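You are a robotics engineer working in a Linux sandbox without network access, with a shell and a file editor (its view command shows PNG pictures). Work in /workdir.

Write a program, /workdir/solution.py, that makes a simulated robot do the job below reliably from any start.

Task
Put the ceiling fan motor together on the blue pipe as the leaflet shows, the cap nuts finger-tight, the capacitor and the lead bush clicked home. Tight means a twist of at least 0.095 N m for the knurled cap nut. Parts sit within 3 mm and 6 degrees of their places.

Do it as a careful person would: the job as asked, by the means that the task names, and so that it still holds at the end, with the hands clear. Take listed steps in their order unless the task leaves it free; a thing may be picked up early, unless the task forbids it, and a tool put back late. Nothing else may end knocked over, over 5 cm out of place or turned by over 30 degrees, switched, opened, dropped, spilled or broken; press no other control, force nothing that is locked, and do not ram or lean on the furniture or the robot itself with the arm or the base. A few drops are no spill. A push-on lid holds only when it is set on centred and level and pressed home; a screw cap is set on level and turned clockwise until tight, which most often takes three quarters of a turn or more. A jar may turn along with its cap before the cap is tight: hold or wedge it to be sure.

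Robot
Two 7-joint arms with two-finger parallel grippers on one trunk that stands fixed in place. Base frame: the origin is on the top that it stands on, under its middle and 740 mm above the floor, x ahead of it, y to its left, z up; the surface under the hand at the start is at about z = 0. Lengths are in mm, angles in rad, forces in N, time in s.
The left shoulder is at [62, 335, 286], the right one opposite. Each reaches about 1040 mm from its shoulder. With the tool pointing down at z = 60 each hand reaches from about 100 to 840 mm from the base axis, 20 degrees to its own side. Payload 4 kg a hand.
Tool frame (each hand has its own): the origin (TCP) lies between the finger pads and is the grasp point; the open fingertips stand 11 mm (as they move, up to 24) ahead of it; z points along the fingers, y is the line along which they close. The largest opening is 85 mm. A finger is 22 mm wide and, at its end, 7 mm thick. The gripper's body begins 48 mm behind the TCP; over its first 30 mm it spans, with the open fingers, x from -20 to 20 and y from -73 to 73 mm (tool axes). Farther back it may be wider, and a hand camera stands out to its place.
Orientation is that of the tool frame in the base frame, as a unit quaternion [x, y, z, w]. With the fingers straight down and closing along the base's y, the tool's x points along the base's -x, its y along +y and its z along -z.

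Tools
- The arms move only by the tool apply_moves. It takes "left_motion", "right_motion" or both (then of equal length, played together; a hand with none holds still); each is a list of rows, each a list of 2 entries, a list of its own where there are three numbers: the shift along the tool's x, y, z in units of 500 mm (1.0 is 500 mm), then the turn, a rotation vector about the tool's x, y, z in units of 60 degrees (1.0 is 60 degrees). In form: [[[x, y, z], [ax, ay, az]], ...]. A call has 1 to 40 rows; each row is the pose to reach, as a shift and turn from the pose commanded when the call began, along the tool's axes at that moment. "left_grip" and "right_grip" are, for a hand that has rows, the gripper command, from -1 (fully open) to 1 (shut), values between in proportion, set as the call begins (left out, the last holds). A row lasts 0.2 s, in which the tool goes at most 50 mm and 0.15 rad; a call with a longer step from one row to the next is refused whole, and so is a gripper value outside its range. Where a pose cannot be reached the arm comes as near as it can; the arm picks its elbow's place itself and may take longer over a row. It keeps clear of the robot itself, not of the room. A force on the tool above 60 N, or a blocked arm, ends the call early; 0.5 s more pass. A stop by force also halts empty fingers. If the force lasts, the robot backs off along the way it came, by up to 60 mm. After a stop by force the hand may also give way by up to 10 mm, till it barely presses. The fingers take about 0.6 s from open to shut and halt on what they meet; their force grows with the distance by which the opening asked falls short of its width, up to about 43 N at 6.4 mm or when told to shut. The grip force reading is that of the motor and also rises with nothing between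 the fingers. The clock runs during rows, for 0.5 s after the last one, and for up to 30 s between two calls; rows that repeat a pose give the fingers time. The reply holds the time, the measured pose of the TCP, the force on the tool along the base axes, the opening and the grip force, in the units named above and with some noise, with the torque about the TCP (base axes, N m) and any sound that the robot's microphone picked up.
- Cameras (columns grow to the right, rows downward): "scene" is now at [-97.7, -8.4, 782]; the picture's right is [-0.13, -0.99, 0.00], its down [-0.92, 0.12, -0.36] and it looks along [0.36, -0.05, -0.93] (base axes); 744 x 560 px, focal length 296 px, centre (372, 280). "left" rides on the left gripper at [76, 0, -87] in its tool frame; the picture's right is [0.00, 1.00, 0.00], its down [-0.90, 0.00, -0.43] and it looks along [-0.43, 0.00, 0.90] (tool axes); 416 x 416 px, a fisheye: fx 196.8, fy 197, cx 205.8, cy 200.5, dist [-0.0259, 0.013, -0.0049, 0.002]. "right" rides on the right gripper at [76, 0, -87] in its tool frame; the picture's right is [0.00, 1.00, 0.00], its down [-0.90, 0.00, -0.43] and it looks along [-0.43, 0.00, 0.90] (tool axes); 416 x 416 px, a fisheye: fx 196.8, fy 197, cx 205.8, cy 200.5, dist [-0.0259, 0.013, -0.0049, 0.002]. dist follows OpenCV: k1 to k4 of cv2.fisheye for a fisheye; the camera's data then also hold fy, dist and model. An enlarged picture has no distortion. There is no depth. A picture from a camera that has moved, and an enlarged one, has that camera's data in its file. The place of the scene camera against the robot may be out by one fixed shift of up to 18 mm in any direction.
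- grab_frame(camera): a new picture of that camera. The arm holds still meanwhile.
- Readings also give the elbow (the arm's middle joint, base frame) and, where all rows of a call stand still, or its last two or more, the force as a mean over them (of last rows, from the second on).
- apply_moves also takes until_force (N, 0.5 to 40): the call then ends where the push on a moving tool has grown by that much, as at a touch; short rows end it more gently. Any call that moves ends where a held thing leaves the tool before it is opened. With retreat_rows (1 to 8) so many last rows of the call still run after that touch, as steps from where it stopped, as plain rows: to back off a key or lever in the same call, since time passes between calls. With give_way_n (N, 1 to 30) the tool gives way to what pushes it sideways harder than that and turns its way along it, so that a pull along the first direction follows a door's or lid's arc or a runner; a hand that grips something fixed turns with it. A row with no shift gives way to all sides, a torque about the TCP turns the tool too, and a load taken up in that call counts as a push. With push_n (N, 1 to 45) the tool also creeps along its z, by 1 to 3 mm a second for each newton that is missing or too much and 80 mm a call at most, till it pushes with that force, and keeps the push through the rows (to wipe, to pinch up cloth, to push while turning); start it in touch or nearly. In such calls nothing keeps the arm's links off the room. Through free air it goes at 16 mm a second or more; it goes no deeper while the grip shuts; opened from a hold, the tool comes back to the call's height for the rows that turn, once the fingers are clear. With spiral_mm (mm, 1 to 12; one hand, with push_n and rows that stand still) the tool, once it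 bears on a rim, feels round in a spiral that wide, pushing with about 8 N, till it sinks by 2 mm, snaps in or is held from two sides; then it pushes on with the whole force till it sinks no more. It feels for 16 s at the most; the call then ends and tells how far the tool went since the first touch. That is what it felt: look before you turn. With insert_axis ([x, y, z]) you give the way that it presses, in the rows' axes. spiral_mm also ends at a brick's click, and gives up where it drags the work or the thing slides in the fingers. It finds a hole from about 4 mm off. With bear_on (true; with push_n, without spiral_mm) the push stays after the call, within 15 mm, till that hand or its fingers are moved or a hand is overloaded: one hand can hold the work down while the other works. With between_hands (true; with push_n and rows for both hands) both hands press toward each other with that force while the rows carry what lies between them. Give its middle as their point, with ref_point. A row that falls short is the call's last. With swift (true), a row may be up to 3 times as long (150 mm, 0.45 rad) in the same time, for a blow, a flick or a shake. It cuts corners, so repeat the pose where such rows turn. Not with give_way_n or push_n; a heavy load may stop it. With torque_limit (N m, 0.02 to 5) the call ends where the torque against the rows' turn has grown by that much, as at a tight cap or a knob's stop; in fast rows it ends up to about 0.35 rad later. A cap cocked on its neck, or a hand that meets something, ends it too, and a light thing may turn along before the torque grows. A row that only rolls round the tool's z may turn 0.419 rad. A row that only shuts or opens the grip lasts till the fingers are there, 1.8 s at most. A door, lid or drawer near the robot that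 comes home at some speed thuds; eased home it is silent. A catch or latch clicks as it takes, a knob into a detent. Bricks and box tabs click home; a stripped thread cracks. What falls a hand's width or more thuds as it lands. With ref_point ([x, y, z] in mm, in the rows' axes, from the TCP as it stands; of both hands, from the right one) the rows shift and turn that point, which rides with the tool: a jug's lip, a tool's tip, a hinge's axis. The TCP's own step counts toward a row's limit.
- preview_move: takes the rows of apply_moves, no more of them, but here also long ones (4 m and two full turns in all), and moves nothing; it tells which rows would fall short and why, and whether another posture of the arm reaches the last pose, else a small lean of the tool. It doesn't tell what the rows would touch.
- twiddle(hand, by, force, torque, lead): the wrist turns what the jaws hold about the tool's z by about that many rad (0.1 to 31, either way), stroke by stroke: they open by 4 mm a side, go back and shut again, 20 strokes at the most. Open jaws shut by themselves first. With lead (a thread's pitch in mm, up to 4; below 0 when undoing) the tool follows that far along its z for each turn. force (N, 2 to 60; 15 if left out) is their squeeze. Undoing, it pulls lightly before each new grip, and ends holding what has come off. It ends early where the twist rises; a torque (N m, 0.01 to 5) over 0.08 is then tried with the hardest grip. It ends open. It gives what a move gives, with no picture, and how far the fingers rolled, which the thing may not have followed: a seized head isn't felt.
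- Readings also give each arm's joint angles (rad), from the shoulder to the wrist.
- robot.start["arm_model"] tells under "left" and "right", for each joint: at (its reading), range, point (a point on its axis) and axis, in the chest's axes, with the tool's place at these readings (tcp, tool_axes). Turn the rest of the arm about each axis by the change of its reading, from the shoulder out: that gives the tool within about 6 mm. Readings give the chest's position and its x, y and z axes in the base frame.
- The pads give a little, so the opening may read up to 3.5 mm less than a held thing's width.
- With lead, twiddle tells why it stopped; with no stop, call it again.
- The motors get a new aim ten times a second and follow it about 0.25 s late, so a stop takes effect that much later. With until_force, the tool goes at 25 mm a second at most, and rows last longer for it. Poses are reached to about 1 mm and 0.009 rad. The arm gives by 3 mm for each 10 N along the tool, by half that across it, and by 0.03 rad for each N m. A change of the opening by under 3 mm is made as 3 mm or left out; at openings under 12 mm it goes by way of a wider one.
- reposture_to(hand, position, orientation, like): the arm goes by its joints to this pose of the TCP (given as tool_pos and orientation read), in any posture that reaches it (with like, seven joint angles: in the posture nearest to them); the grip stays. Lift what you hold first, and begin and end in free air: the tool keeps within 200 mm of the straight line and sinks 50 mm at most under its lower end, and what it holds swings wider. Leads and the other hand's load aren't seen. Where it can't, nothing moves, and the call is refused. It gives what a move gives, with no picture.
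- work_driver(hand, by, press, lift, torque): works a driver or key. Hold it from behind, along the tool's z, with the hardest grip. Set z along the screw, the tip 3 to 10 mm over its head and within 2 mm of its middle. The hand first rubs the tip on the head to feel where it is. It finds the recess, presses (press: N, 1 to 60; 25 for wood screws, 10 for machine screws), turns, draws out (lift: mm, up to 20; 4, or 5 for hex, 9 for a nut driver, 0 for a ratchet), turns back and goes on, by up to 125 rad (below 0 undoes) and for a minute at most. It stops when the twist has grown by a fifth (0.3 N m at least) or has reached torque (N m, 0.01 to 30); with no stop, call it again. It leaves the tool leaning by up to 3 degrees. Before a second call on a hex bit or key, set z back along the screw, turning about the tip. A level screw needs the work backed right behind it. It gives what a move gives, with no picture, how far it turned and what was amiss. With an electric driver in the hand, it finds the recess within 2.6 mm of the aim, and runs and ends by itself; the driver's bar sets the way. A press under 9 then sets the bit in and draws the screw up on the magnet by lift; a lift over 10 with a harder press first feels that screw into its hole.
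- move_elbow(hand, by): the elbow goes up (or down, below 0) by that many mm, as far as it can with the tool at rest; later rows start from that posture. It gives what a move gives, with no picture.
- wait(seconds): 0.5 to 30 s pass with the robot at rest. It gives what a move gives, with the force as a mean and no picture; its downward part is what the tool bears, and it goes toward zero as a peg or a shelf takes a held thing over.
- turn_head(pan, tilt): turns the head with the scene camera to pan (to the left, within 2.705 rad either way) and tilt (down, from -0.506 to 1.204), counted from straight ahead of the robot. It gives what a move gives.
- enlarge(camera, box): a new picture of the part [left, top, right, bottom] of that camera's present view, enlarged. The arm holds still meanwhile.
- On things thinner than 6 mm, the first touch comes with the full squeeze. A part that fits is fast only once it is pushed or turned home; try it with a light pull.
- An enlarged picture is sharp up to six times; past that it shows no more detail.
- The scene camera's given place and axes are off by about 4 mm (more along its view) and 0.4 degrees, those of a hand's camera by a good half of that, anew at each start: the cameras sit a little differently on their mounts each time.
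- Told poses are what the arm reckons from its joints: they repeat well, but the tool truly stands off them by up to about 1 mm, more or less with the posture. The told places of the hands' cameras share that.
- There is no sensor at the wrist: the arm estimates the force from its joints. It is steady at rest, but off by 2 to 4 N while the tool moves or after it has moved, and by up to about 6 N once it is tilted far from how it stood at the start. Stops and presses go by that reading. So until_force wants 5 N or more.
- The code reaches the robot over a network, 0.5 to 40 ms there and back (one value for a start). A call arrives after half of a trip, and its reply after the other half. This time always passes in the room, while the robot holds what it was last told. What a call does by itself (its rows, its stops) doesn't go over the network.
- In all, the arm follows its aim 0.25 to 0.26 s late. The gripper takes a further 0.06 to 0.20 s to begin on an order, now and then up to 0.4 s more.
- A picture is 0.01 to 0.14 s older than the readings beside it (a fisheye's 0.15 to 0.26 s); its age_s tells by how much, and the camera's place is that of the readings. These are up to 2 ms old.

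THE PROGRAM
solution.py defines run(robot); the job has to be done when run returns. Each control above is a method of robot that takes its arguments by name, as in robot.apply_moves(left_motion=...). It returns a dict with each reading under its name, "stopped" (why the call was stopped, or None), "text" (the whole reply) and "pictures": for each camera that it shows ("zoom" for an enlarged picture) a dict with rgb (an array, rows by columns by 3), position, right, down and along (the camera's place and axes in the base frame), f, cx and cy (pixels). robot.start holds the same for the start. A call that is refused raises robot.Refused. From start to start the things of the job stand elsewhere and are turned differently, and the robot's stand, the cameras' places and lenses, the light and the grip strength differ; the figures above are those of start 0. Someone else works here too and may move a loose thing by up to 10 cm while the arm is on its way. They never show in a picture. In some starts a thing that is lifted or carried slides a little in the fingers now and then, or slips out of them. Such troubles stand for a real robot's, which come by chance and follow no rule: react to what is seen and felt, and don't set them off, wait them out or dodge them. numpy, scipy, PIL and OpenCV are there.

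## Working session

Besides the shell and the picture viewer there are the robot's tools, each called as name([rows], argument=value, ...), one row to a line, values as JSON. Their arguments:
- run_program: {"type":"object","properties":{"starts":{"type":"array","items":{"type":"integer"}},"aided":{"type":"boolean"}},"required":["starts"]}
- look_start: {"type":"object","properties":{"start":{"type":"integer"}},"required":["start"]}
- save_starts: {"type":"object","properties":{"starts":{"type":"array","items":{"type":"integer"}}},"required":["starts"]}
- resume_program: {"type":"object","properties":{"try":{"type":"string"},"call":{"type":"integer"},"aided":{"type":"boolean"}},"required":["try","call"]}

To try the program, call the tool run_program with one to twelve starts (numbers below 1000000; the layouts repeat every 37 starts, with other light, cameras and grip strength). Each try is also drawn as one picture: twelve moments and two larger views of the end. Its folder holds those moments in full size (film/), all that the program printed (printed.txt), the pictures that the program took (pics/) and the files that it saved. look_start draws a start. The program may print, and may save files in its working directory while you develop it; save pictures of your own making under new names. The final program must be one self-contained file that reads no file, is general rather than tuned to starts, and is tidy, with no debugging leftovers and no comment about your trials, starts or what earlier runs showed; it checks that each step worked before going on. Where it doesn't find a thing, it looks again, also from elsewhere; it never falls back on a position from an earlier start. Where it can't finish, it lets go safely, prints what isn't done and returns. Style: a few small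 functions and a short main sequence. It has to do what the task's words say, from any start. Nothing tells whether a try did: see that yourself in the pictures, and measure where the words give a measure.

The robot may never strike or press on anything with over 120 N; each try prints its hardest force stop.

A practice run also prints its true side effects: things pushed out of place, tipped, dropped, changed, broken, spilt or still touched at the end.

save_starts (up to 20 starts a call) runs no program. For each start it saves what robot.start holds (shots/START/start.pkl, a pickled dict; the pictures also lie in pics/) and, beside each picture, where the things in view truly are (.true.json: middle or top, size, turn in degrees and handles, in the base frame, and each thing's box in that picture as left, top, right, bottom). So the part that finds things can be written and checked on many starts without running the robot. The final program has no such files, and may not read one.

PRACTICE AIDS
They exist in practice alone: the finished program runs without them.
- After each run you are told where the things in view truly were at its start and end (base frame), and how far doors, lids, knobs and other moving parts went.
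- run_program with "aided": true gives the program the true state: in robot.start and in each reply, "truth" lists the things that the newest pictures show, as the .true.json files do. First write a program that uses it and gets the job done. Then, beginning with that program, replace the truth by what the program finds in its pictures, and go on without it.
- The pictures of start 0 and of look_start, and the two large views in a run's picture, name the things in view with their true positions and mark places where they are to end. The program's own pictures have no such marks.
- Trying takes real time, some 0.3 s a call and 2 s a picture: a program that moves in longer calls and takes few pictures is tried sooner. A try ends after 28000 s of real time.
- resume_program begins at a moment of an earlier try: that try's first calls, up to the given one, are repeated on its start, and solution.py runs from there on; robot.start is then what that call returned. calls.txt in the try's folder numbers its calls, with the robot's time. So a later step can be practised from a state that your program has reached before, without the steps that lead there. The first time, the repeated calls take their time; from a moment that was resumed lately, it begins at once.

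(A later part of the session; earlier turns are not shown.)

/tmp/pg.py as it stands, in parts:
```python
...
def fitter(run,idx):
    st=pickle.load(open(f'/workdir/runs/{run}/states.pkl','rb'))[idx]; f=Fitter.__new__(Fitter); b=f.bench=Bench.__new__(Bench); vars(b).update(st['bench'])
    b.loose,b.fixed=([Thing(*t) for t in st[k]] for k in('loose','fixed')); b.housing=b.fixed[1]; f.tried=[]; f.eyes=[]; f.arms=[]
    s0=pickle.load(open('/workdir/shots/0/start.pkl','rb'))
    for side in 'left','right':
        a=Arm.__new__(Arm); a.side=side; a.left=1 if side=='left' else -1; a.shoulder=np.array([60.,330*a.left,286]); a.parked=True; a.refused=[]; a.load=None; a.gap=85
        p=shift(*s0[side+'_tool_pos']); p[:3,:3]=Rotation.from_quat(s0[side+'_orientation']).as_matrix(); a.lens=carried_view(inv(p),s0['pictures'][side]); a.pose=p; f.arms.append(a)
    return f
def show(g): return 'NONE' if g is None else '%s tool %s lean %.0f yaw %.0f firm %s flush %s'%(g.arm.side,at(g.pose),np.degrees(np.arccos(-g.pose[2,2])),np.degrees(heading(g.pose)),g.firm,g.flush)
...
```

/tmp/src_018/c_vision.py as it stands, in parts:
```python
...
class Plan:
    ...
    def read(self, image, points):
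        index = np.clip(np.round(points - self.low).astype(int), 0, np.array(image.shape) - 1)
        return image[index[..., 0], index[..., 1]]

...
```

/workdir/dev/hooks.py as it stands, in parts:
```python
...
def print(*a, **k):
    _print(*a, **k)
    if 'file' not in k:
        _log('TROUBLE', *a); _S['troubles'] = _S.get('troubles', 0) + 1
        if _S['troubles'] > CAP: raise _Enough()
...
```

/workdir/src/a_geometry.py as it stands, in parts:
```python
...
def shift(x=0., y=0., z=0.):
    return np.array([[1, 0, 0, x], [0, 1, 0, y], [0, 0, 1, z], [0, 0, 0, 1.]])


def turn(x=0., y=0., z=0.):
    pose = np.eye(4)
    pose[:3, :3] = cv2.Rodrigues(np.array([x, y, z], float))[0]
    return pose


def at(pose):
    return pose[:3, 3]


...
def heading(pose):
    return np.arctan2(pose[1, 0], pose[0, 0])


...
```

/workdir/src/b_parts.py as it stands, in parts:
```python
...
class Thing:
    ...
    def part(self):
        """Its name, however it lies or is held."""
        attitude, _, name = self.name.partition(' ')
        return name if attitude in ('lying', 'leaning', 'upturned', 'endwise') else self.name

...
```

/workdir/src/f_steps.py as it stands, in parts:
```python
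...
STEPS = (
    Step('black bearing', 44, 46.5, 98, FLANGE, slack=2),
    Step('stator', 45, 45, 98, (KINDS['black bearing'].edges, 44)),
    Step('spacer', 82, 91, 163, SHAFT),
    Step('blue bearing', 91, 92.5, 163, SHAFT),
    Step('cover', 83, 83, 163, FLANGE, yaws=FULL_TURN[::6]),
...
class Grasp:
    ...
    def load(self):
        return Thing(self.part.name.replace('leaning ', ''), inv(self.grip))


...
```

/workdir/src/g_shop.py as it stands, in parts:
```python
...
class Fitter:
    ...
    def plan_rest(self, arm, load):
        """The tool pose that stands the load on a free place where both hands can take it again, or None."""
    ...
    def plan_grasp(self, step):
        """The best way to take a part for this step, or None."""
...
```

```bash
cd /workdir; awk '$1>=528' runs/035_start38/log.txt | grep -a -v " repos\| apply\|reposture\|enlarge\|turn_head\|grab_frame" | cut -c1-260 | head -80; cat dev/hooks.py
```

```text
 528   1539 TROUBLE capacitor: it slipped out
 529   1540     . wait  
 529   1540 survey
 532   1551     . turn_  
 533   1551     . grab_ {'camera': 'scene'} 
 534   1551     . enlar {'camera': 'scene'} 
 535   1551     . enlar {'camera': 'scene'} 
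 536   1551     . enlar {'camera': 'scene'} 
 537   1551     . enlar {'camera': 'scene'} 
 538   1551     . enlar {'camera': 'scene'} 
 539   1551     . enlar {'camera': 'scene'} 
 539   1551 update rail 302,328 99; rest 407,-86 100; bush 501,-31 99
 539   1551 survey
 540   1554     . turn_  
 541   1554     . grab_ {'camera': 'scene'} 
 542   1554     . enlar {'camera': 'scene'} 
 543   1554     . enlar {'camera': 'scene'} 
 544   1554     . enlar {'camera': 'scene'} 
 545   1554     . enlar {'camera': 'scene'} 
 546   1554     . enlar {'camera': 'scene'} 
 547   1554     . enlar {'camera': 'scene'} 
 547   1554 update rail 302,327 100; rest 407,-86 100; bush 501,-31 99
 547   1554 handle capacitor
 547   1554 look_into [384.7  95.8  85. ]
 551   1563     . enlar {'camera': 'left'} 
 551   1563 update bush 503,-31 100; rail 302,327 100; rest 407,-86 100
 551   1563 search 
 551   1563 look_into [437.7 151.3   5. ]
 553   1567     . enlar {'camera': 'left'} 
 553   1567 update bush 503,-31 100; rail 302,327 100; rest 407,-86 100
 553   1567 look_into [447.7  51.3   5. ]
 555   1570     . enlar {'camera': 'left'} 
 555   1570 update rest 418,-85 84; bush 503,-31 99; rail 302,327 100
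 555   1570 look_into [137.7 371.3   5. ]
 557   1574     . enlar {'camera': 'left'} 
 557   1574 update rest 418,-85 84; bush 503,-31 99; rail 302,327 100
 557   1574 look_into [207.7 561.3   5. ]
 559   1576     . enlar {'camera': 'left'} 
 559   1576 update rest 418,-85 84; bush 503,-31 99; rail 302,327 100
 559   1576 look_into [ 127.7 -368.7    5. ]
 562   1586     . enlar {'camera': 'left'} 
 562   1586 update rest 418,-85 84; bush 503,-31 99; rail 302,327 100
 562   1586 look_into [707.7 331.3   5. ]
 565   1596     . enlar {'camera': 'left'} 
 565   1596 update rest 418,-85 84; bush 503,-31 99; rail 302,327 100
 565   1596 look_into [447.7 -98.7   5. ]
 568   1602     . enlar {'camera': 'left'} 
 568   1602 update rest 415,-89 100; lying capacitor 548,-120 92; bush 502,-32 100; rail 302,327 100
 568   1602 handle capacitor
 568   1602 look_into [ 547.5 -120.    30. ] 
 574   1617     . enlar {'camera': 'right'} 
 574   1617 update rest 424,-89 76; lying capacitor 549,-118 66; bush 503,-32 99; rail 302,327 100
 574   1617 survey
 577   1625     . turn_  
 578   1625     . grab_ {'camera': 'scene'} 
 579   1625     . enlar {'camera': 'scene'} 
 580   1625     . enlar {'camera': 'scene'} 
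 581   1625     . enlar {'camera': 'scene'} 
 582   1625     . enlar {'camera': 'scene'} 
 583   1625     . enlar {'camera': 'scene'} 
 584   1625     . enlar {'camera': 'scene'} 
 584   1625 update rail 302,328 99; rest 407,-86 100; bush 501,-31 99; lying capacitor 549,-118 66
 584   1625 handle capacitor
 584   1625 look_into [ 548.8 -118.4   30. ] 
 587   1636     . enlar {'camera': 'right'} 
 587   1636 update rest 420,-90 92; lying capacitor 547,-116 79; bush 502,-32 99; rail 302,328 99
 587   1636 look_into [384.7  95.8  85. ]
 589   1644     . enlar {'camera': 'right'} 
 589   1644 update rest 420,-90 92; lying capacitor 547,-116 79; bush 502,-32 99; rail 302,328 99
 589   1644 search 
 589   1644 look_into [457.7 121.3   5. ]
 594   1658     . enlar {'camera': 'left'} 
 594   1658 update bush 503,-29 99; rest 420,-90 92; lying capacitor 547,-116 79; rail 302,328 99
 594   1658 look_into [137.7 371.3   5. ]
 596   1662     . enlar {'camera': 'left'} 
 596   1662 update bush 503,-29 99; rest 420,-90 92; lying capacitor 547,-116 79; rail 302,328 99
 596   1662 look_into [207.7 571.3   5. ]
 598   1665     . enlar {'camera': 'left'} 
 598   1665 update bush 503,-29 99; rest 420,-90 92; lying capacitor 547,-116 79; rail 302,328 99
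 598   1665 look_into [ 127.7 -368.7    5. ]


# ================= development hooks
import pickle, sys, time, traceback
np.set_printoptions(precision=1, suppress=True, linewidth=200)
_LOG = open('log.txt', 'w'); _FITS = []; _S = {'n': 0, 't': 0, 'truth': []}
def _log(*a): print('%4d %6.0f' % (_S['n'], _S['t']), *a, file=_LOG, flush=True)
def _p(pose): return '[%.1f %.1f %.1f | tilt %.1f yaw %.1f]' % (*at(pose), np.degrees(np.arccos(min(1, abs(pose[2, 2])))), np.degrees(heading(pose)))
class _Robot:
    def __init__(s, r): s.r = r; s.Refused = r.Refused; s.start = r.start
    def __getattr__(s, name):
        def f(**k):
            try: rep = getattr(s.r, name)(**k)
            except s.Refused as e: _log('   REFUSED', name, e, np.array(k.get('position', 0)), np.array(k.get('like', 0))); raise
            _S['n'] += 1; _S['t'] = rep.get('time', _S['t'])
            for v in (rep.get('pictures') or {}).values(): v['id'] = _S['n']
            side = k.get('hand') or next((a for a in ('left', 'right') if a + '_motion' in k), None)
            extra = {a: (round(b, 2) if isinstance(b, float) else b) for a, b in k.items() if a in ('until_force', 'spiral_mm', 'left_grip', 'right_grip', 'by', 'camera')}
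            if side and side + '_tool_pos' in rep:
                _log('    .', name[:5], side[0], extra or '', np.array(rep[side + '_tool_pos']), 'F', np.array(rep[side + '_ft_force']), 'gap', rep[side + '_finger_gap'], 'gf', rep[side + '_gripper_force'], rep['stopped'] or '', ('HEARD' + rep['text'].partition('heard:')[2][:40].split('\n')[0]) if 'heard:' in rep['text'] else '')
            else: _log('    .', name[:5], extra or '', rep['text'][:150] if name == 'preview_move' and 'short' in rep['text'] else '')
            if rep.get('truth') and rep.get('pictures'): _S['truth'] = rep['truth']
            return rep
        return f
def _near(pose):
    T = [t for t in _S['truth'] if 'centre' in t]
    if not T: return ''
    t = min(T, key=lambda t: length(np.array(t['centre']) - at(pose) - (0, 0, t['size'][2] / 2)))
    return 'TRUTH %s %s foot %s tilt %s yaw %s' % (t['name'][-12:], t['centre'], t['foot_top_z'][0], t['tilt'], t['yaw'])
_fit = fit
def fit(model, spread, reach):
    x, q = _fit(model, spread, reach); who = sys._getframe(1).f_code.co_name
    if who == 'refine': who = sys._getframe(2).f_code.co_name
    if who == 'sought': who = sys._getframe(3).f_code.co_name
    a, b = model(0 * x), model(x)
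    strip = lambda v: {k: w for k, w in v.items() if k != 'rgb'}
    _FITS.append(dict(who=who, q=q, x=x, step=_S.get('step'), before=[(strip(v), p, e) for v, p, e in a], after=[(strip(v), p, e) for v, p, e in b]))
    pickle.dump(_FITS, open('fits.pkl', 'wb'))
    _log('  fit', who, 'q %.2f' % q, 'x', ' '.join('%.2f' % v if s > .15 else '%.3f' % v for v, s in zip(x, spread)), _p(b[0][1]), _near(b[0][1]))
    return x, q
def _trace(cls, name, show=None):
    old = getattr(cls, name)
    def new(self, *a):
        if not show: _log(name, *(getattr(x, 'name', None) or getattr(x, 'side', None) or (x[0] if isinstance(x, np.ndarray) else '') for x in a))
        if name == 'handle': _S['step'] = a[0].name
        r = old(self, *a)
        if show: _log(name, show(self, r, *a))
        return r
    setattr(cls, name, new)
for _n in "search", "handle", "look_into", 'survey', 'set_down', 'put', 'confirm', 'calibrate', 'empty_pipe': _trace(Fitter, _n)
_trace(Bench, 'set_site', lambda b, r, *a: _p(b.site))
_trace(Bench, 'update', lambda b, r, *a: '; '.join('%s %.0f,%.0f %d' % (t.name, *at(t.pose)[:2], 100 * t.score) for t in b.loose))
_trace(Fitter, 'prepare', lambda f, r: (_p(f.bench.housing.pose), f.head_error, [a.lens_error * (1, 1, 1, 1e3, 1e3, 1e3) for a in f.arms]))
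_trace(Fitter, 'sight', lambda f, g, *a: '%s %s %s tool %s' % (g.arm.side, g.part.name, _p(g.part.pose), _p(g.pose)))
_TRUE = {'black bearing': 'black-sealed', 'blue bearing': 'blue-sealed', 'stator': 'fan stator', 'spacer': 'spacer', 'cover': 'cover', 'washer': 'washer', 'nut': 'cap nut', 'clip': 'clip', 'capacitor': 'running', 'bush': 'bush', 'housing': 'housing'}
def _same(thing):
    T = [t for t in _S['truth'] if 'centre' in t and _TRUE[thing.part] in t['name'] and not t['name'].endswith(('rest', 'rail'))]
    mid = carry(thing.pose, (19 * (thing.name == 'clip'), 0, thing.kind.height / 2))
    t = min(T, key=lambda t: length(np.array(t['centre']) - mid), default=None)
    return (length(np.array(t['centre']) - mid), 'TRUE %s foot %s tilt %s' % (t['centre'], t['foot_top_z'][0], t['tilt'])) if t else (-1, 'not listed')
_tumbled = tumbled
def tumbled(views, thing):
    pose = _tumbled(views, thing); _log('  tumbled', thing.name, _p(thing.pose), '->', _p(pose), 'axis', pose[:3, 2] * 100, '%.1f %s' % _same(Thing(thing.name, pose))); return pose
_is_seated = is_seated
def is_seated(arm, thing):
    ok = _is_seated(arm, thing); d, text = _same(thing)
    _log('  seated', thing.name, ok, '%.1f' % d, text, 'DISAGREES' * int(d >= 0 and ok != (d < 4)))
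    return ok
_print = print
def print(*a, **k):
    _print(*a, **k)
    if 'file' not in k:
        _log('TROUBLE', *a); _S['troubles'] = _S.get('troubles', 0) + 1
        if _S['troubles'] > CAP: raise _Enough()
class _Enough(BaseException): pass
if FAST:
    for _s in STEPS:
        if _s.finish == 'screw': _s.home = 95.3
    def screw(arm, step, site): arm.call('twiddle', hand=arm.side, by=3, force=15, torque=.15, lead=.8)
if UPTO is not None: STEPS = STEPS[:UPTO]
_STATES = {}; _install = Fitter.install
def _save(f, step):
    b = f.bench; T = lambda ts: [(t.name, t.pose, t.score) for t in ts]
    if step in STEPS:
        _STATES[STEPS.index(step)] = dict(call=_S['n'], bench={k: v for k, v in vars(b).items() if k not in ('loose', 'fixed', 'housing')}, loose=T(b.loose), fixed=T(b.fixed),
            head=f.head_error, arms=[(a.lens_error, a.parked) for a in f.arms])
        pickle.dump(_STATES, open('states.pkl', 'wb'))
def _restore(f):
    import base64, zlib
    st = pickle.loads(zlib.decompress(base64.b64decode(STATE))); b = f.bench = Bench.__new__(Bench); vars(b).update(st['bench'])
    b.loose, b.fixed = ([Thing(*t) for t in st[k]] for k in ('loose', 'fixed')); b.housing = b.fixed[1]; f.head_error = st['head']
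    for a, (e, p) in zip(f.arms, st['arms']): a.lens_error, a.parked = e, p
def install(f, step): _save(f, step); return _install(f, step)
Fitter.install = install
if STATE:
    Fitter.prepare = _restore; Fitter.take_stock = lambda f: None; STEPS = STEPS[FROM:]
_run = run
def run(robot):
    try: _run(_Robot(robot))
    except _Enough: _log('CAP')
    except Exception: _log(traceback.format_exc()); raise
    _log('END')
```

```bash
cd /workdir; cat > /tmp/u3.py <<'E'
exec(open('/tmp/pg.py').read().split("if __name__")[0])
S=pickle.load(open('/workdir/runs/035_start38/states.pkl','rb')); print(len(S))
for i,st in enumerate(S):
    print(i,at(st['bench']['leaflet']),np.degrees(heading(st['bench']['leaflet'])).round(1),[(t[0],at(t[1]).round(),np.degrees(heading(t[1])).round(),*t[2:]) for t in st['loose'] if 'capac' in t[0]])
E
OMP_NUM_THREADS=1 python3 /tmp/u3.py
```

```text
15Traceback (most recent call last):
  File "/tmp/u3.py", line 4, in <module>
    print(i,at(st['bench']['leaflet']),np.degrees(heading(st['bench']['leaflet'])).round(1),[(t[0],at(t[1]).round(),np.degrees(heading(t[1])).round(),*t[2:]) for t in st['loose'] if 'capac' in t[0]])
               ~~^^^^^^^^^
TypeError: 'int' object is not subscriptable
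```

```bash
cd /workdir; cat > /tmp/u3.py <<'E'
exec(open('/tmp/pg.py').read().split("if __name__")[0])
S=pickle.load(open('/workdir/runs/035_start38/states.pkl','rb'))
for i,st in S.items(): print(i,at(st['bench']['leaflet']),np.degrees(heading(st['bench']['leaflet'])).round(1))
f=fitter('035_start38',14); b=f.bench; L=b.leaflet
cap=[t for t in b.loose if 'capac' in t.name][0]
def trial(pose):
    cap.pose=pose; f.tried=[]
    t=time.time(); g=f.plan_grasp(STEPS[14])
    print(at(b.leaflet),at(pose),np.degrees(heading(pose)).round(),g and g.part.name,show(g),g and g.gap,'%.1fs'%(time.time()-t))
for d in (0,0),(0,-4),(0,-8),(0,-12),(-5,0),(-5,-5),(-5,-10):
  b.leaflet=shift(*d)@L
  for h in -17,-5,10: trial(shift(547.4,-118)@turn(z=np.radians(h)))
E
OMP_NUM_THREADS=1 timeout 250 python3 /tmp/u3.py; python3 - <<'E'
import json,glob
for f in glob.glob('/workdir/shots/1/pics/*scene*.true.json')[:1]:
    d=json.load(open(f))
    for t in (d if isinstance(d,list) else d.get('things',d)): print(t['name'],t.get('centre'),t.get('size'),t.get('yaw'))
E
```

```text
0 [577.95 115.64   0.  ] -2.3
1 [577.95 115.64   0.  ] -2.3
2 [577.95 115.64   0.  ] -2.3
3 [577.95 115.64   0.  ] -2.3
4 [577.95 115.64   0.  ] -2.3
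5 [577.95 115.64   0.  ] -2.3
6 [577.95 115.64   0.  ] -2.3
7 [577.95 115.64   0.  ] -2.3
8 [577.95 115.64   0.  ] -2.3
9 [577.95 115.64   0.  ] -2.3
10 [577.95 115.64   0.  ] -2.3
11 [577.95 115.64   0.  ] -2.3
12 [577.95 115.64   0.  ] -2.3
13 [577.95 115.64   0.  ] -2.3
14 [577.96 113.64   0.  ] -2.3
[577.96 113.64   0.  ] [ 547.4 -118.     0. ] -17.0 lying capacitor left tool [ 537.07 -114.84   28.86] lean 43 yaw -17 firm True flush False 39.0 0.2s
[577.96 113.64   0.  ] [ 547.4 -118.     0. ] -5.0 lying capacitor left tool [ 536.64 -117.06   28.86] lean 43 yaw -5 firm True flush False 39.0 0.2s
[577.96 113.64   0.  ] [ 547.4 -118.     0. ] 10.0 lying capacitor left tool [ 543.45 -118.7    29.24] lean 10 yaw -170 firm True flush False 39.0 0.2s
[577.96 109.64   0.  ] [ 547.4 -118.     0. ] -17.0 lying capacitor left tool [ 537.07 -114.84   28.86] lean 43 yaw -17 firm True flush False 39.0 0.2s
[577.96 109.64   0.  ] [ 547.4 -118.     0. ] -5.0 lying capacitor left tool [ 536.64 -117.06   28.86] lean 43 yaw -5 firm True flush False 39.0 0.2s
[577.96 109.64   0.  ] [ 547.4 -118.     0. ] 10.0 lying capacitor left tool [ 536.76 -119.88   28.86] lean 43 yaw 10 firm True flush False 39.0 0.2s
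[577.96 105.64   0.  ] [ 547.4 -118.     0. ] -17.0 lying capacitor left tool [ 537.07 -114.84   28.86] lean 43 yaw -17 firm True flush False 39.0 0.2s
[577.96 105.64   0.  ] [ 547.4 -118.     0. ] -5.0 lying capacitor left tool [ 536.64 -117.06   28.86] lean 43 yaw -5 firm True flush False 39.0 0.2s
[577.96 105.64   0.  ] [ 547.4 -118.     0. ] 10.0 lying capacitor left tool [ 536.76 -119.88   28.86] lean 43 yaw 10 firm True flush False 39.0 0.2s
[577.96 101.64   0.  ] [ 547.4 -118.     0. ] -17.0 lying capacitor left tool [ 537.07 -114.84   28.86] lean 43 yaw -17 firm True flush False 39.0 0.2s
[577.96 101.64   0.  ] [ 547.4 -118.     0. ] -5.0 lying capacitor left tool [ 536.64 -117.06   28.86] lean 43 yaw -5 firm True flush False 39.0 0.3s
[577.96 101.64   0.  ] [ 547.4 -118.     0. ] 10.0 lying capacitor left tool [ 536.76 -119.88   28.86] lean 43 yaw 10 firm True flush False 39.0 0.2s
[572.96 113.64   0.  ] [ 547.4 -118.     0. ] -17.0 lying capacitor left tool [ 533.25 -113.67   27.06] lean 20 yaw -17 firm False flush False 33.0 0.3s
[572.96 113.64   0.  ] [ 547.4 -118.     0. ] -5.0 lying capacitor left tool [ 536.64 -117.06   28.86] lean 43 yaw -5 firm True flush False 39.0 0.2s
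[572.96 113.64   0.  ] [ 547.4 -118.     0. ] 10.0 lying capacitor left tool [ 536.76 -119.88   28.86] lean 43 yaw 10 firm True flush False 39.0 0.2s
[572.96 108.64   0.  ] [ 547.4 -118.     0. ] -17.0 lying capacitor left tool [ 533.25 -113.67   27.06] lean 20 yaw -17 firm False flush False 33.0 0.2s
[572.96 108.64   0.  ] [ 547.4 -118.     0. ] -5.0 lying capacitor left tool [ 536.64 -117.06   28.86] lean 43 yaw -5 firm True flush False 39.0 0.2s
[572.96 108.64   0.  ] [ 547.4 -118.     0. ] 10.0 lying capacitor left tool [ 536.76 -119.88   28.86] lean 43 yaw 10 firm True flush False 39.0 0.3s
[572.96 103.64   0.  ] [ 547.4 -118.     0. ] -17.0 lying capacitor left tool [ 533.25 -113.67   27.06] lean 20 yaw -17 firm False flush False 33.0 0.2s
[572.96 103.64   0.  ] [ 547.4 -118.     0. ] -5.0 lying capacitor left tool [ 536.64 -117.06   28.86] lean 43 yaw -5 firm True flush False 39.0 0.2s
[572.96 103.64   0.  ] [ 547.4 -118.     0. ] 10.0 lying capacitor left tool [ 536.76 -119.88   28.86] lean 43 yaw 10 firm True flush False 39.0 0.3s
black-sealed bearing [523.0, -357.0, 5.0] [32.0, 32.0, 10.0] -133.0
rewound fan stator [364.0, -159.0, 59.0] [110.0, 110.0, 118.0] -2.0
brass spacer [196.0, -40.0, 5.0] [22.0, 22.0, 9.0] 164.0
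blue-sealed bearing [274.0, 98.0, 6.0] [35.0, 35.0, 11.0] 101.0
brown top cover [443.0, 362.0, 12.0] [166.0, 166.0, 24.0] -99.0
red fibre washer [300.0, 386.0, 17.0] [14.0, 14.0, 3.0] -89.0
red fibre washer [301.0, 346.0, 17.0] [14.0, 14.0, 3.0] -89.0
red fibre washer [302.0, 306.0, 17.0] [14.0, 14.0, 3.0] -89.0
red fibre washer [302.0, 266.0, 17.0] [14.0, 14.0, 3.0] -89.0
capacitor clip [153.0, -120.0, 8.0] [59.0, 32.0, 16.0] 15.0
knurled cap nut [242.0, 432.0, 8.0] [14.0, 14.0, 15.0] -150.0
knurled cap nut [199.0, 133.0, 8.0] [14.0, 14.0, 15.0] -29.0
knurled cap nut [350.0, -4.0, 8.0] [14.0, 14.0, 15.0] -102.0
knurled cap nut [224.0, 34.0, 8.0] [14.0, 14.0, 15.0] 3.0
white running capacitor [526.0, -98.0, 14.0] [27.0, 27.0, 48.0] -22.0
black lead bush [502.0, -31.0, 7.0] [20.0, 20.0, 14.0] -88.0
```

View /workdir/runs/035_start38/film.png

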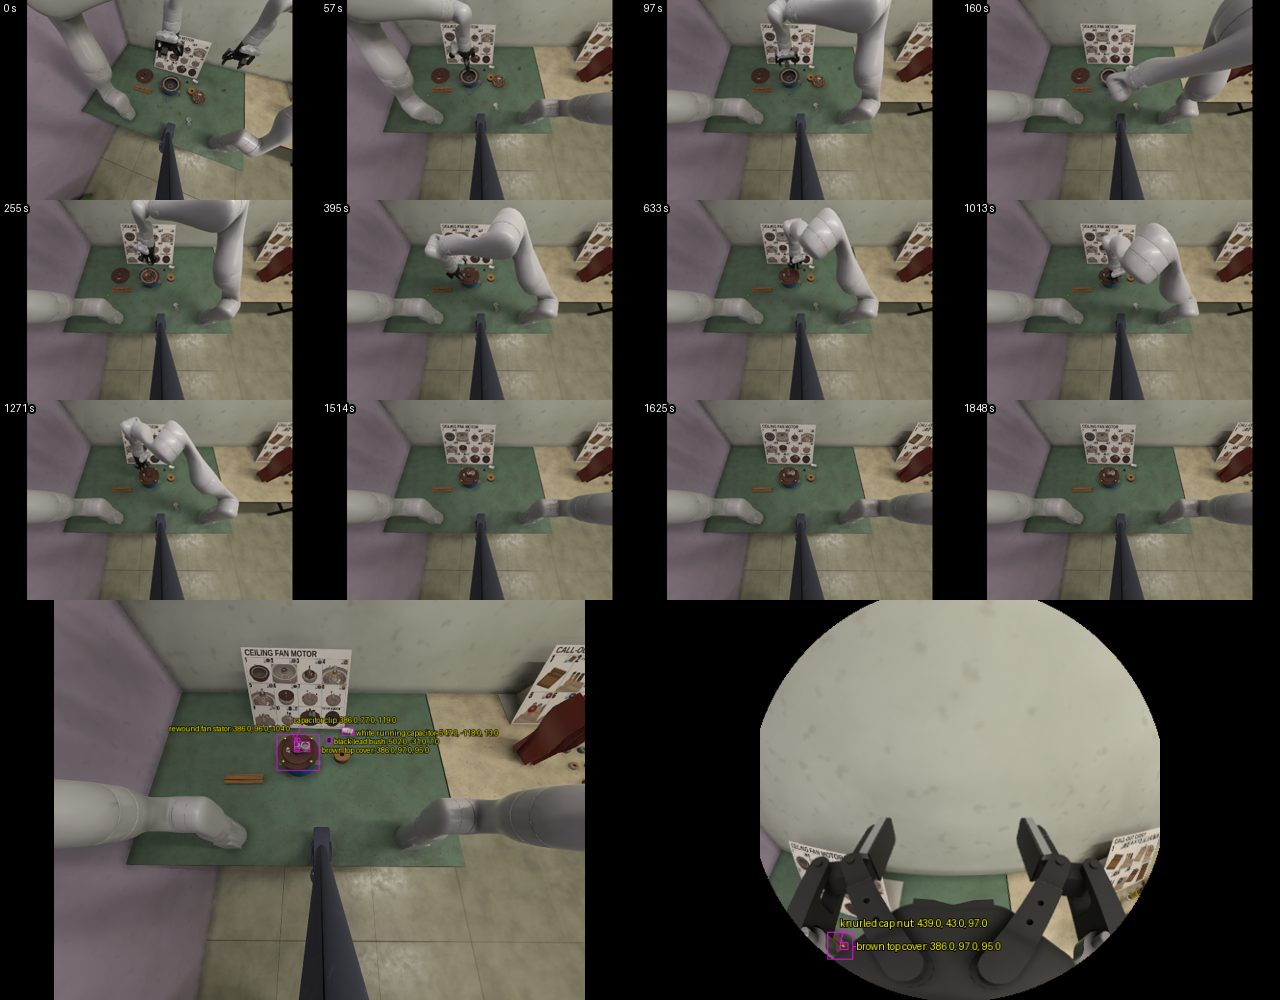

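```bash
cd /workdir; cat > /tmp/u3.py <<'E'
exec(open('/tmp/pg.py').read().split("if __name__")[0])
f=fitter('035_start38',14); b=f.bench; L=b.leaflet
cap=[t for t in b.loose if 'capac' in t.name][0]
def trial(pose):
    cap.pose=pose; f.tried=[]
    t=time.time(); g=f.plan_grasp(STEPS[14]); rest=g and f.plan_rest(g.arm,g.load)
    print(at(b.leaflet),at(pose),np.degrees(heading(pose)).round(),g and g.part.name,show(g),g and g.gap,None if rest is None else (at(rest@g.load.pose),(rest@g.load.pose)[:3,2]),'%.1fs'%(time.time()-t))
for d in (0,0),(0,-4),(-4,0),(-4,-4):
  b.leaflet=shift(*d)@L
  for xy in (547.4,-118),(549,-118):
   for h in -107,73,-100: trial(shift(*xy)@turn(z=np.radians(h)))
E
OMP_NUM_THREADS=1 timeout 250 python3 /tmp/u3.py
```

```text
[577.96 113.64   0.  ] [ 547.4 -118.     0. ] -107.0 capacitor right tool [ 545.13 -125.43   29.98] lean 25 yaw -107 firm True flush False 39.0 (array([302.66, -98.72,   0.  ]), array([ 0., -0.,  1.])) 1.2s
[577.96 113.64   0.  ] [ 547.4 -118.     0. ] 73.0 lying capacitor right tool [ 547.4  -118.     27.72] lean 0 yaw 73 firm True flush False 39.0 (array([252.66, -23.72,   0.  ]), array([0., 0., 1.])) 2.5s
[577.96 113.64   0.  ] [ 547.4 -118.     0. ] -100.0 capacitor right tool [ 546.05 -125.66   29.98] lean 25 yaw -100 firm True flush False 39.0 (array([302.66, -98.72,   0.  ]), array([ 0., -0.,  1.])) 1.1s
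[577.96 113.64   0.  ] [ 549. -118.    0.] -107.0 capacitor right tool [ 546.73 -125.43   29.98] lean 25 yaw -107 firm True flush False 39.0 (array([302.66, -98.72,   0.  ]), array([ 0., -0.,  1.])) 1.0s
[577.96 113.64   0.  ] [ 549. -118.    0.] 73.0 lying capacitor right tool [ 547.83 -121.84   29.24] lean 10 yaw 73 firm True flush False 39.0 (array([252.66, -23.72,   0.  ]), array([-0.,  0.,  1.])) 2.2s
[577.96 113.64   0.  ] [ 549. -118.    0.] -100.0 capacitor right tool [ 547.65 -125.66   29.98] lean 25 yaw -100 firm True flush False 39.0 (array([302.66, -98.72,   0.  ]), array([ 0., -0.,  1.])) 1.1s
[577.96 109.64   0.  ] [ 547.4 -118.     0. ] -107.0 capacitor right tool [ 545.13 -125.43   29.98] lean 25 yaw -107 firm True flush False 39.0 (array([302.66, -98.72,   0.  ]), array([ 0., -0.,  1.])) 1.1s
[577.96 109.64   0.  ] [ 547.4 -118.     0. ] 73.0 lying capacitor right tool [ 546.23 -121.84   29.24] lean 10 yaw 73 firm True flush False 39.0 (array([252.66, -23.72,   0.  ]), array([-0.,  0.,  1.])) 2.3s
[577.96 109.64   0.  ] [ 547.4 -118.     0. ] -100.0 capacitor right tool [ 545.2  -130.5    26.57] lean 44 yaw -100 firm True flush False 39.0 (array([252.66,  26.28,  -0.  ]), array([-0.,  0.,  1.])) 1.2s
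[577.96 109.64   0.  ] [ 549. -118.    0.] -107.0 capacitor right tool [ 546.73 -125.43   29.98] lean 25 yaw -107 firm True flush False 39.0 (array([302.66, -98.72,   0.  ]), array([ 0., -0.,  1.])) 1.1s
[577.96 109.64   0.  ] [ 549. -118.    0.] 73.0 lying capacitor right tool [ 547.83 -121.84   29.24] lean 10 yaw 73 firm True flush False 39.0 (array([252.66, -23.72,   0.  ]), array([-0.,  0.,  1.])) 2.3s
[577.96 109.64   0.  ] [ 549. -118.    0.] -100.0 capacitor right tool [ 546.8  -130.5    26.57] lean 44 yaw -100 firm True flush False 39.0 (array([252.66,  26.28,  -0.  ]), array([-0.,  0.,  1.])) 1.2s
[573.96 113.64   0.  ] [ 547.4 -118.     0. ] -107.0 capacitor right tool [ 545.13 -125.43   29.98] lean 25 yaw -107 firm True flush False 39.0 (array([302.66, -98.72,   0.  ]), array([ 0., -0.,  1.])) 1.0s
[573.96 113.64   0.  ] [ 547.4 -118.     0. ] 73.0 lying capacitor right tool [ 546.23 -121.84   29.24] lean 10 yaw 73 firm True flush False 39.0 (array([252.66, -23.72,   0.  ]), array([-0.,  0.,  1.])) 2.3s
[573.96 113.64   0.  ] [ 547.4 -118.     0. ] -100.0 capacitor right tool [ 546.05 -125.66   29.98] lean 25 yaw -100 firm True flush False 39.0 (array([302.66, -98.72,   0.  ]), array([ 0., -0.,  1.])) 1.1s
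[573.96 113.64   0.  ] [ 549. -118.    0.] -107.0 capacitor right tool [ 546.73 -125.43   29.98] lean 25 yaw -107 firm True flush False 39.0 (array([302.66, -98.72,   0.  ]), array([ 0., -0.,  1.])) 1.1s
[573.96 113.64   0.  ] [ 549. -118.    0.] 73.0 lying capacitor right tool [ 547.83 -121.84   29.24] lean 10 yaw 73 firm True flush False 39.0 (array([252.66, -23.72,   0.  ]), array([-0.,  0.,  1.])) 2.3s
[573.96 113.64   0.  ] [ 549. -118.    0.] -100.0 capacitor right tool [ 547.65 -125.66   29.98] lean 25 yaw -100 firm True flush False 39.0 (array([302.66, -98.72,   0.  ]), array([ 0., -0.,  1.])) 1.1s
[573.96 109.64   0.  ] [ 547.4 -118.     0. ] -107.0 capacitor right tool [ 545.13 -125.43   29.98] lean 25 yaw -107 firm True flush False 39.0 (array([302.66, -98.72,   0.  ]), array([ 0., -0.,  1.])) 1.1s
[573.96 109.64   0.  ] [ 547.4 -118.     0. ] 73.0 lying capacitor right tool [ 546.23 -121.84   29.24] lean 10 yaw 73 firm True flush False 39.0 (array([252.66, -23.72,   0.  ]), array([-0.,  0.,  1.])) 2.3s
[573.96 109.64   0.  ] [ 547.4 -118.     0. ] -100.0 capacitor right tool [ 545.2  -130.5    26.57] lean 44 yaw -100 firm True flush False 39.0 (array([252.66,  26.28,  -0.  ]), array([-0.,  0.,  1.])) 1.2s
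[573.96 109.64   0.  ] [ 549. -118.    0.] -107.0 capacitor right tool [ 546.73 -125.43   29.98] lean 25 yaw -107 firm True flush False 39.0 (array([302.66, -98.72,   0.  ]), array([ 0., -0.,  1.])) 1.1s
[573.96 109.64   0.  ] [ 549. -118.    0.] 73.0 lying capacitor right tool [ 547.83 -121.84   29.24] lean 10 yaw 73 firm True flush False 39.0 (array([252.66, -23.72,   0.  ]), array([-0.,  0.,  1.])) 2.3s
[573.96 109.64   0.  ] [ 549. -118.    0.] -100.0 capacitor right tool [ 546.8  -130.5    26.57] lean 44 yaw -100 firm True flush False 39.0 (array([252.66,  26.28,  -0.  ]), array([-0.,  0.,  1.])) 1.2s
```

```bash
cd /workdir; cat > /tmp/u3.py <<'E'
exec(open('/tmp/pg.py').read().split("if __name__")[0])
f=fitter('035_start38',14); b=f.bench; L=b.leaflet
cap=[t for t in b.loose if 'capac' in t.name][0]
def trial(pose):
    cap.pose=pose; f.tried=[]
    t=time.time(); g=f.plan_grasp(STEPS[14])
    print(at(b.leaflet),at(pose),np.degrees(heading(pose)).round(),g and g.part.name,show(g),g and g.gap,'%.1fs'%(time.time()-t))
for d in (0,-10),(0,-16),(0,-22),(0,-30),(-4,-22),(-4,-30):
  b.leaflet=shift(*d)@L
  for h in -107,73: trial(shift(547.4,-118)@turn(z=np.radians(h)))
E
OMP_NUM_THREADS=1 timeout 250 python3 /tmp/u3.py; awk '$1>=528' runs/035_start38/log.txt | grep -a "look_into\| sight" | cut -c1-100 | head -40; sed -n 1,208p src/c_vision.py
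```

```text
[577.96 103.64   0.  ] [ 547.4 -118.     0. ] -107.0 lying capacitor right tool [ 543.07 -132.15   27.06] lean 20 yaw -107 firm False flush False 33.0 0.2s
[577.96 103.64   0.  ] [ 547.4 -118.     0. ] 73.0 lying capacitor right tool [ 543.07 -132.15   27.06] lean 20 yaw -107 firm False flush False 33.0 0.2s
[577.96  97.64   0.  ] [ 547.4 -118.     0. ] -107.0 endwise capacitor left tool [ 538.65 -115.32   27.08] lean 43 yaw -17 firm True flush False 60.0 0.3s
[577.96  97.64   0.  ] [ 547.4 -118.     0. ] 73.0 endwise capacitor left tool [ 538.65 -115.32   27.08] lean 43 yaw -17 firm True flush False 60.0 0.4s
[577.96  91.64   0.  ] [ 547.4 -118.     0. ] -107.0 endwise capacitor left tool [ 538.65 -115.32   27.08] lean 43 yaw -17 firm True flush False 60.0 0.3s
[577.96  91.64   0.  ] [ 547.4 -118.     0. ] 73.0 endwise capacitor left tool [ 538.65 -115.32   27.08] lean 43 yaw -17 firm True flush False 60.0 0.3s
[577.96  83.64   0.  ] [ 547.4 -118.     0. ] -107.0 endwise capacitor left tool [ 538.65 -115.32   27.08] lean 43 yaw -17 firm True flush False 60.0 0.3s
[577.96  83.64   0.  ] [ 547.4 -118.     0. ] 73.0 endwise capacitor left tool [ 538.65 -115.32   27.08] lean 43 yaw -17 firm True flush False 60.0 0.3s
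[573.96  91.64   0.  ] [ 547.4 -118.     0. ] -107.0 endwise capacitor left tool [ 534.04 -113.92   24.78] lean 20 yaw -17 firm False flush False 54.0 0.3s
[573.96  91.64   0.  ] [ 547.4 -118.     0. ] 73.0 endwise capacitor left tool [ 534.04 -113.92   24.78] lean 20 yaw -17 firm False flush False 54.0 0.2s
[573.96  83.64   0.  ] [ 547.4 -118.     0. ] -107.0 endwise capacitor left tool [ 534.04 -113.92   24.78] lean 20 yaw -17 firm False flush False 54.0 0.2s
[573.96  83.64   0.  ] [ 547.4 -118.     0. ] 73.0 endwise capacitor left tool [ 534.04 -113.92   24.78] lean 20 yaw -17 firm False flush False 54.0 0.3s
 547   1554 look_into [384.7  95.8  85. ]
 551   1563 look_into [437.7 151.3   5. ]
 553   1567 look_into [447.7  51.3   5. ]
 555   1570 look_into [137.7 371.3   5. ]
 557   1574 look_into [207.7 561.3   5. ]
 559   1576 look_into [ 127.7 -368.7    5. ]
 562   1586 look_into [707.7 331.3   5. ]
 565   1596 look_into [447.7 -98.7   5. ]
 568   1602 look_into [ 547.5 -120.    30. ] 
 584   1625 look_into [ 548.8 -118.4   30. ] 
 587   1636 look_into [384.7  95.8  85. ]
 589   1644 look_into [457.7 121.3   5. ]
 594   1658 look_into [137.7 371.3   5. ]
 596   1662 look_into [207.7 571.3   5. ]
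 598   1665 look_into [ 127.7 -368.7    5. ]
 603   1677 look_into [707.7 331.3   5. ]
 608   1693 look_into [447.7 -98.7   5. ]
 611   1703 look_into [ 547.4 -116.3   30. ] 
 623   1729 look_into [ 546.4 -121.2   30. ] 
 626   1742 look_into [384.7  95.8  85. ]
 628   1756 look_into [437.7 151.3   5. ]
 633   1776 look_into [137.7 371.3   5. ]
 635   1780 look_into [447.7  51.3   5. ]
 637   1787 look_into [207.7 551.3   5. ]
 639   1792 look_into [ 127.7 -368.7    5. ]
 641   1805 look_into [707.7 331.3   5. ]
 644   1816 look_into [ 542.1 -118.5   30. ] 
# ---------------------------------------------------------------- seeing

def project(view, points):
    rays = np.asarray(points, float) - view['position']
    x, y, z = rays @ view['right'], rays @ view['down'], rays @ view['along']
    scale = 1 / np.maximum(z, 1e-3)
    if view.get('model') == 'fisheye':
        angle = np.arctan2(np.hypot(x, y), z)
        scale = angle * np.polyval([*view['dist'][::-1], 1], angle ** 2) / (np.hypot(x, y) + 1e-9)
    return np.stack([view['cx'] + view['f'] * x * scale, view['cy'] + view['f'] * y * scale], -1)


def carried_view(pose, view):
    axes = {name: pose[:3, :3] @ view[name] for name in ('right', 'down', 'along')}
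    return dict(view, position=carry(pose, view['position']), **axes)


def corrected(view, error):
    """The view with its camera shifted and turned by six numbers, in the camera's own axes."""
    axes = np.array([view['right'], view['down'], view['along']])
    right, down, along = turn(*error[3:])[:3, :3] @ axes
    return dict(view, position=view['position'] + error[:3] @ axes, right=right, down=down, along=along)


def colours_at(view, pixels):
    """Logarithms of red, green and blue at a two-dimensional array of pixels; nan off the picture."""
    pixels = np.clip(pixels - .5, -9, 9999).astype(np.float32)
    return cv2.remap(np.log(view['rgb'].astype(np.float32) + 4), pixels[..., 0], pixels[..., 1],
                     cv2.INTER_LINEAR, borderValue=(np.nan,) * 3)


HUES = {'table': [(-.2, -.24), (-.13, -.33)], 'neutral': [(0, -.08), (-.05, .08)], 'brown': [(.33, -.19)],
        'wood': [(.27, -.52)], 'brass': [(.22, -.95), (0, -.7), (.05, -1.1)], 'copper': [(.58, -.75)],
        'red': [(.74, -.27)], 'blue': [(-.3, .45)], 'pipe': [(-.75, .2)]}


def table_hue(hues):
    """The commonest of these hues among those that the table's green may take on under a camera's colour cast."""
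    counts, reds, blues = np.histogram2d(*hues.T, 40, ((-.5, .3), (-.6, .2)))
    grid = patch(reds[:-1], blues[:-1]) + .01
    greenness, warmth = -grid.sum(1) / 2, (grid[:, 0] - grid[:, 1]) / 2
    odds = np.exp(-((greenness - .19) / .075) ** 2 - ((warmth - .04) / .2) ** 2)
    near = hues[length(hues - grid[np.argmax(cv2.GaussianBlur(counts, (0, 0), 1.5).ravel() * odds)]) < .12]
    return np.median(near, 0) if len(near) > 50 else np.array(HUES['table'][0])


def sort_colours(image):
    """A mask (0 to 255) for each colour; hue and brightness are judged against the green of the table."""
    seen = ~np.isnan(image).any(-1)
    image = np.nan_to_num(image)
    hue = image[..., ::2] - image[..., 1:2]
    hue += HUES['table'][0] - table_hue(hue[seen][::7]) + (.02, 0)
    nearest, least = np.zeros(seen.shape, np.uint8), np.full(seen.shape, np.inf, np.float32)
    for i, hues in enumerate(HUES.values()):
        for red, blue in hues:
            distance = (hue[..., 0] - red) ** 2 + .36 * (hue[..., 1] - blue) ** 2
            nearest[distance < least], least = i, np.minimum(distance, least)
    masks = {name: seen & (nearest == i) for i, name in enumerate(HUES)}
    table = masks['table'].astype(np.float32)
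    total, weight = (cv2.blur(cv2.blur(x, (61, 61)), (61, 61)) for x in (image[..., 1] * table, table))
    usual = (image[..., 1] * table).sum() / (table.sum() + 1)
    bright = image[..., 1] - (total + .01 * usual) / (weight + .01)
    masks['dark'] = (masks['neutral'] | masks['table']) & (bright < -.45)
    masks['table'] &= abs(bright) < .45
    masks['grey'] = masks['neutral'] & (bright > -.35)
    masks['white'] = masks['neutral'] & ((bright > .3) | (image[..., 1] > np.log(245)))
    masks['warm'] = masks['copper'] | masks['brown'] | masks['wood'] | masks['red']
    red, green, blue = np.moveaxis(cv2.GaussianBlur(image, (0, 0), .6) - cv2.GaussianBlur(image, (0, 0), 3), -1, 0)
    glaring = (image[..., 1] > np.log(215)) & (green > .08)
    masks.update(seen=seen, ruddy=hue[..., 0] > .06, lighter=green > .03, bluer=blue - red > .06,
                 yellower=(green - blue > .06) | glaring)
    return {name: cv2.GaussianBlur(mask * np.uint8(255), (0, 0), .7) for name, mask in masks.items()}


class Plan:
    """The table seen from straight above, a pixel to the millimetre, sorted into colours."""
    LEVEL = 10.

    def __init__(self, views, low, high):
        self.eye, self.low = views[0]['position'], np.round(low)
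        axes = (np.arange(a, b, dtype=np.float32) for a, b in zip(self.low, high))
        self.xy = np.stack(np.meshgrid(*axes, indexing='ij'), -1)
        image = np.full((*self.xy.shape[:2], 3), np.nan, np.float32)
        for view, row in product(views, range(3, len(image) - 3, 200)):
            strip = np.s_[row:min(row + 200, len(image) - 3), 3:-3]
            colours = colours_at(view, project(view, np.insert(self.xy[strip], 2, self.LEVEL, -1)))
            image[strip] = np.where(np.isnan(image[strip]), colours, image[strip])
        self.masks = sort_colours(image)

    def index(self, offsets):
        """How far these steps in x and y lead in a flattened mask."""
        return np.round(offsets).astype(int) @ (self.xy.shape[1], 1)

    def share(self, colour, places, points):
        """How much of these points round each place has this colour."""
        mask, index = self.masks[colour.lstrip('-')], self.index(places - self.low)
        share = sum(mask.take(index + offset, mode='clip').astype(np.float32) for offset in self.index(points)) / 255 / len(points)
        return 1 - share if colour[0] == '-' else share

    def mostly(self, colour, size, share):
        """A mask of the places with more than this share of the colour in a square round them."""
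        return cv2.blur(self.masks[colour], (size, size)) > 255 * share

    def clearance(self, places):
        """How far each place is from all that is not bare table."""
        distances = cv2.distanceTransform(self.mostly('table', 7, .5).astype(np.uint8), cv2.DIST_L2, 3)
        return distances.take(self.index(places - self.low), mode='clip')

    def slide(self, xy, level, new_level):
        """Where the line of sight through xy at one height is at another."""
        return self.eye[:2] + (xy - self.eye[:2]) * (self.eye[2] - new_level) / (self.eye[2] - level)

    def share_at(self, colour, thing, points):
        places = self.slide(carry(thing.pose, raised(points, 0))[:, :2], thing.kind.level, self.LEVEL)
        return self.share(colour, np.clip(places, self.xy[0, 0], self.xy[-1, -1]), np.zeros((1, 2))).mean()

    def bare(self, thing):
        return self.share_at('table', thing, disc(thing.kind.radius))

    def covered(self, places):
        """Whether the table is out of sight at each of these places."""
        places = np.clip(self.slide(places, 0, self.LEVEL), self.xy[0, 0], self.xy[-1, -1])
        return self.share('table', places, disc(6)) < .6

    def takes_in(self, thing):
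        return self.share_at('seen', thing, ring(thing.kind.radius + 4)) > .9

    def table(self):
        """The lowest and highest x and y of the table top."""
        _, labels, stats, _ = cv2.connectedComponentsWithStats(self.mostly('table', 9, .7).astype(np.uint8))
        points = self.xy[labels == 1 + np.argmax(stats[1:, cv2.CC_STAT_AREA])]
        return self.slide(np.percentile(points, (.2, 99.8), axis=0), self.LEVEL, 0)

    def find(self, kind, around=80):
        """(score, pose) of the places that show the marks of this kind and some table around them, the best first."""
        scale = (self.eye[2] - self.LEVEL) / (self.eye[2] - kind.level)
        (colour, points), step = kind.marks[0], 1 + int(kind.radius // 50)
        size = int(2 * abs(points).max()) + 5
        near = self.mostly(colour, size, .06) & self.mostly('table', size + around, .1)
        spots, found = self.xy[::step, ::step][near[::step, ::step]], []
        first = self.share(colour, spots, points * scale)
        for yaw in kind.yaws:
            xy, score = spots[first > kind.least], first[first > kind.least]
            for colour, points in kind.marks[1:]:
                score = score * self.share(colour, xy, points @ turn(z=yaw)[:2, :2].T * scale)
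                xy, score = xy[score > kind.least], score[score > kind.least]
            found.append(np.column_stack([score, xy, np.full(len(xy), yaw)]))
        found, results = np.vstack(found), []
        while len(found):
            best = found[np.argmax(found[:, 0])]
            same = length(found[:, 1:3] - best[1:3]) < 2 * kind.radius
            top = found[same & (found[:, 0] > .93 * best[0]) & (abs(found[:, 3] - best[3]) < .3)].mean(0)
            results.append((best[0], shift(*self.slide(top[1:3], self.LEVEL, kind.level)) @ turn(z=top[3])))
            found = found[~same]
        return results


def likeliest(views, poses, contrast, inside, outside):
    """Of many poses of a thing, the one at which its points inside stand out most evenly from those outside."""
    poses = np.array(poses)

    def shades(view, points):
        placed = points @ poses[:, :3, :3].transpose(0, 2, 1) + poses[:, None, :3, 3]
        return colours_at(view, project(view, placed)) @ contrast

    pairs = [(shades(view, inside), shades(view, outside)) for view in views]
    clearness = np.min([(a.mean(1) - b.mean(1)) / (a.std(1) + b.std(1) + .2) for a, b in pairs], 0)
    return poses[np.argmax(np.nan_to_num(clearness, nan=-9))]


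def turned_to_studs(views, pose, contrast, height):
    """The pose turned by up to 45 degrees, so that the places of the studs show this contrast."""
    inside, outside = (raised((STUDS[:, None] + points).reshape(-1, 2), height) for points in (disc(2), ring(5.5)))
    return likeliest(views, [pose @ turn(z=yaw) for yaw in np.arange(-.79, .79, .008)], contrast, inside, outside)


def tilted_stator(views, pose):
    """The stator's pose from two views: first the middle of its windings, then the bore of its shaft."""
    def tilts(pose, height, reach):
        return [pose @ shift(z=height) @ turn(x, y) @ shift(z=-height) for x, y in patch(*[np.arange(-reach, reach, .012)] * 2)]

    windings = RED, *(raised(np.vstack([ring(r, count=24) for r in radii]), 36) for radii in ((31, 43, 49), (21, 62)))
    bore = -LIGHT, raised(disc(2.5), 118), raised(ring(4.6), 118)
    pose = likeliest(views, [shift(x, y, 3) @ pose for x, y in product(range(-24, 25), repeat=2)], *windings)
    pose = likeliest(views, [likeliest(views, tilts(pose, 36, .6) @ shift(z=z), *bore) for z in range(-6, 9, 2)], *bore)
    return likeliest(views, tilts(pose, 118, .12), *windings)


def clearness(views, poses, edges, margin):
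    """How plainly (up to 1) the views show these edges at each of many poses, judged this many mm to either side."""
    shares, axes = [], poses[:, None, :3, 2]
    for view, (contrast, profile, middle) in product(views, edges):
        middles = poses[:, :3, :3] @ middle + poses[:, :3, 3]
        sight = unit(middles - view['position'])
        right = unit(np.cross(view['down'], sight))
        normals = ring(1, count=24) @ np.stack([right, np.cross(sight, right)], 1)
        rise = (normals * axes).sum(-1, keepdims=True)
        out = normals - rise * axes
        outmost = abs(profile[np.argmax(length(out)[..., None] * abs(profile[:, 0]) + rise * profile[:, 1], -1)])
        corners = middles[:, None] + outmost[..., :1] * unit(out) + outmost[..., 1:] * axes
        sides = np.roll(corners, 1, 1) - corners
        points, normals = np.hstack([corners + .25 * sides, corners + .75 * sides]), np.hstack([normals, np.roll(normals, 1, 1)])
        inside, outside = (colours_at(view, project(view, points + way * margin * normals)) @ contrast for way in (-1, 1))
        weights = np.tile(length(np.cross(sides, sight[:, None])), 2)
        shares.append(np.average(np.tanh(4 * np.nan_to_num(inside - outside)), 1, weights))
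    return np.average(shares, 0, [abs(profile[0, 0]) for _, profile, _ in edges] * len(views))
```

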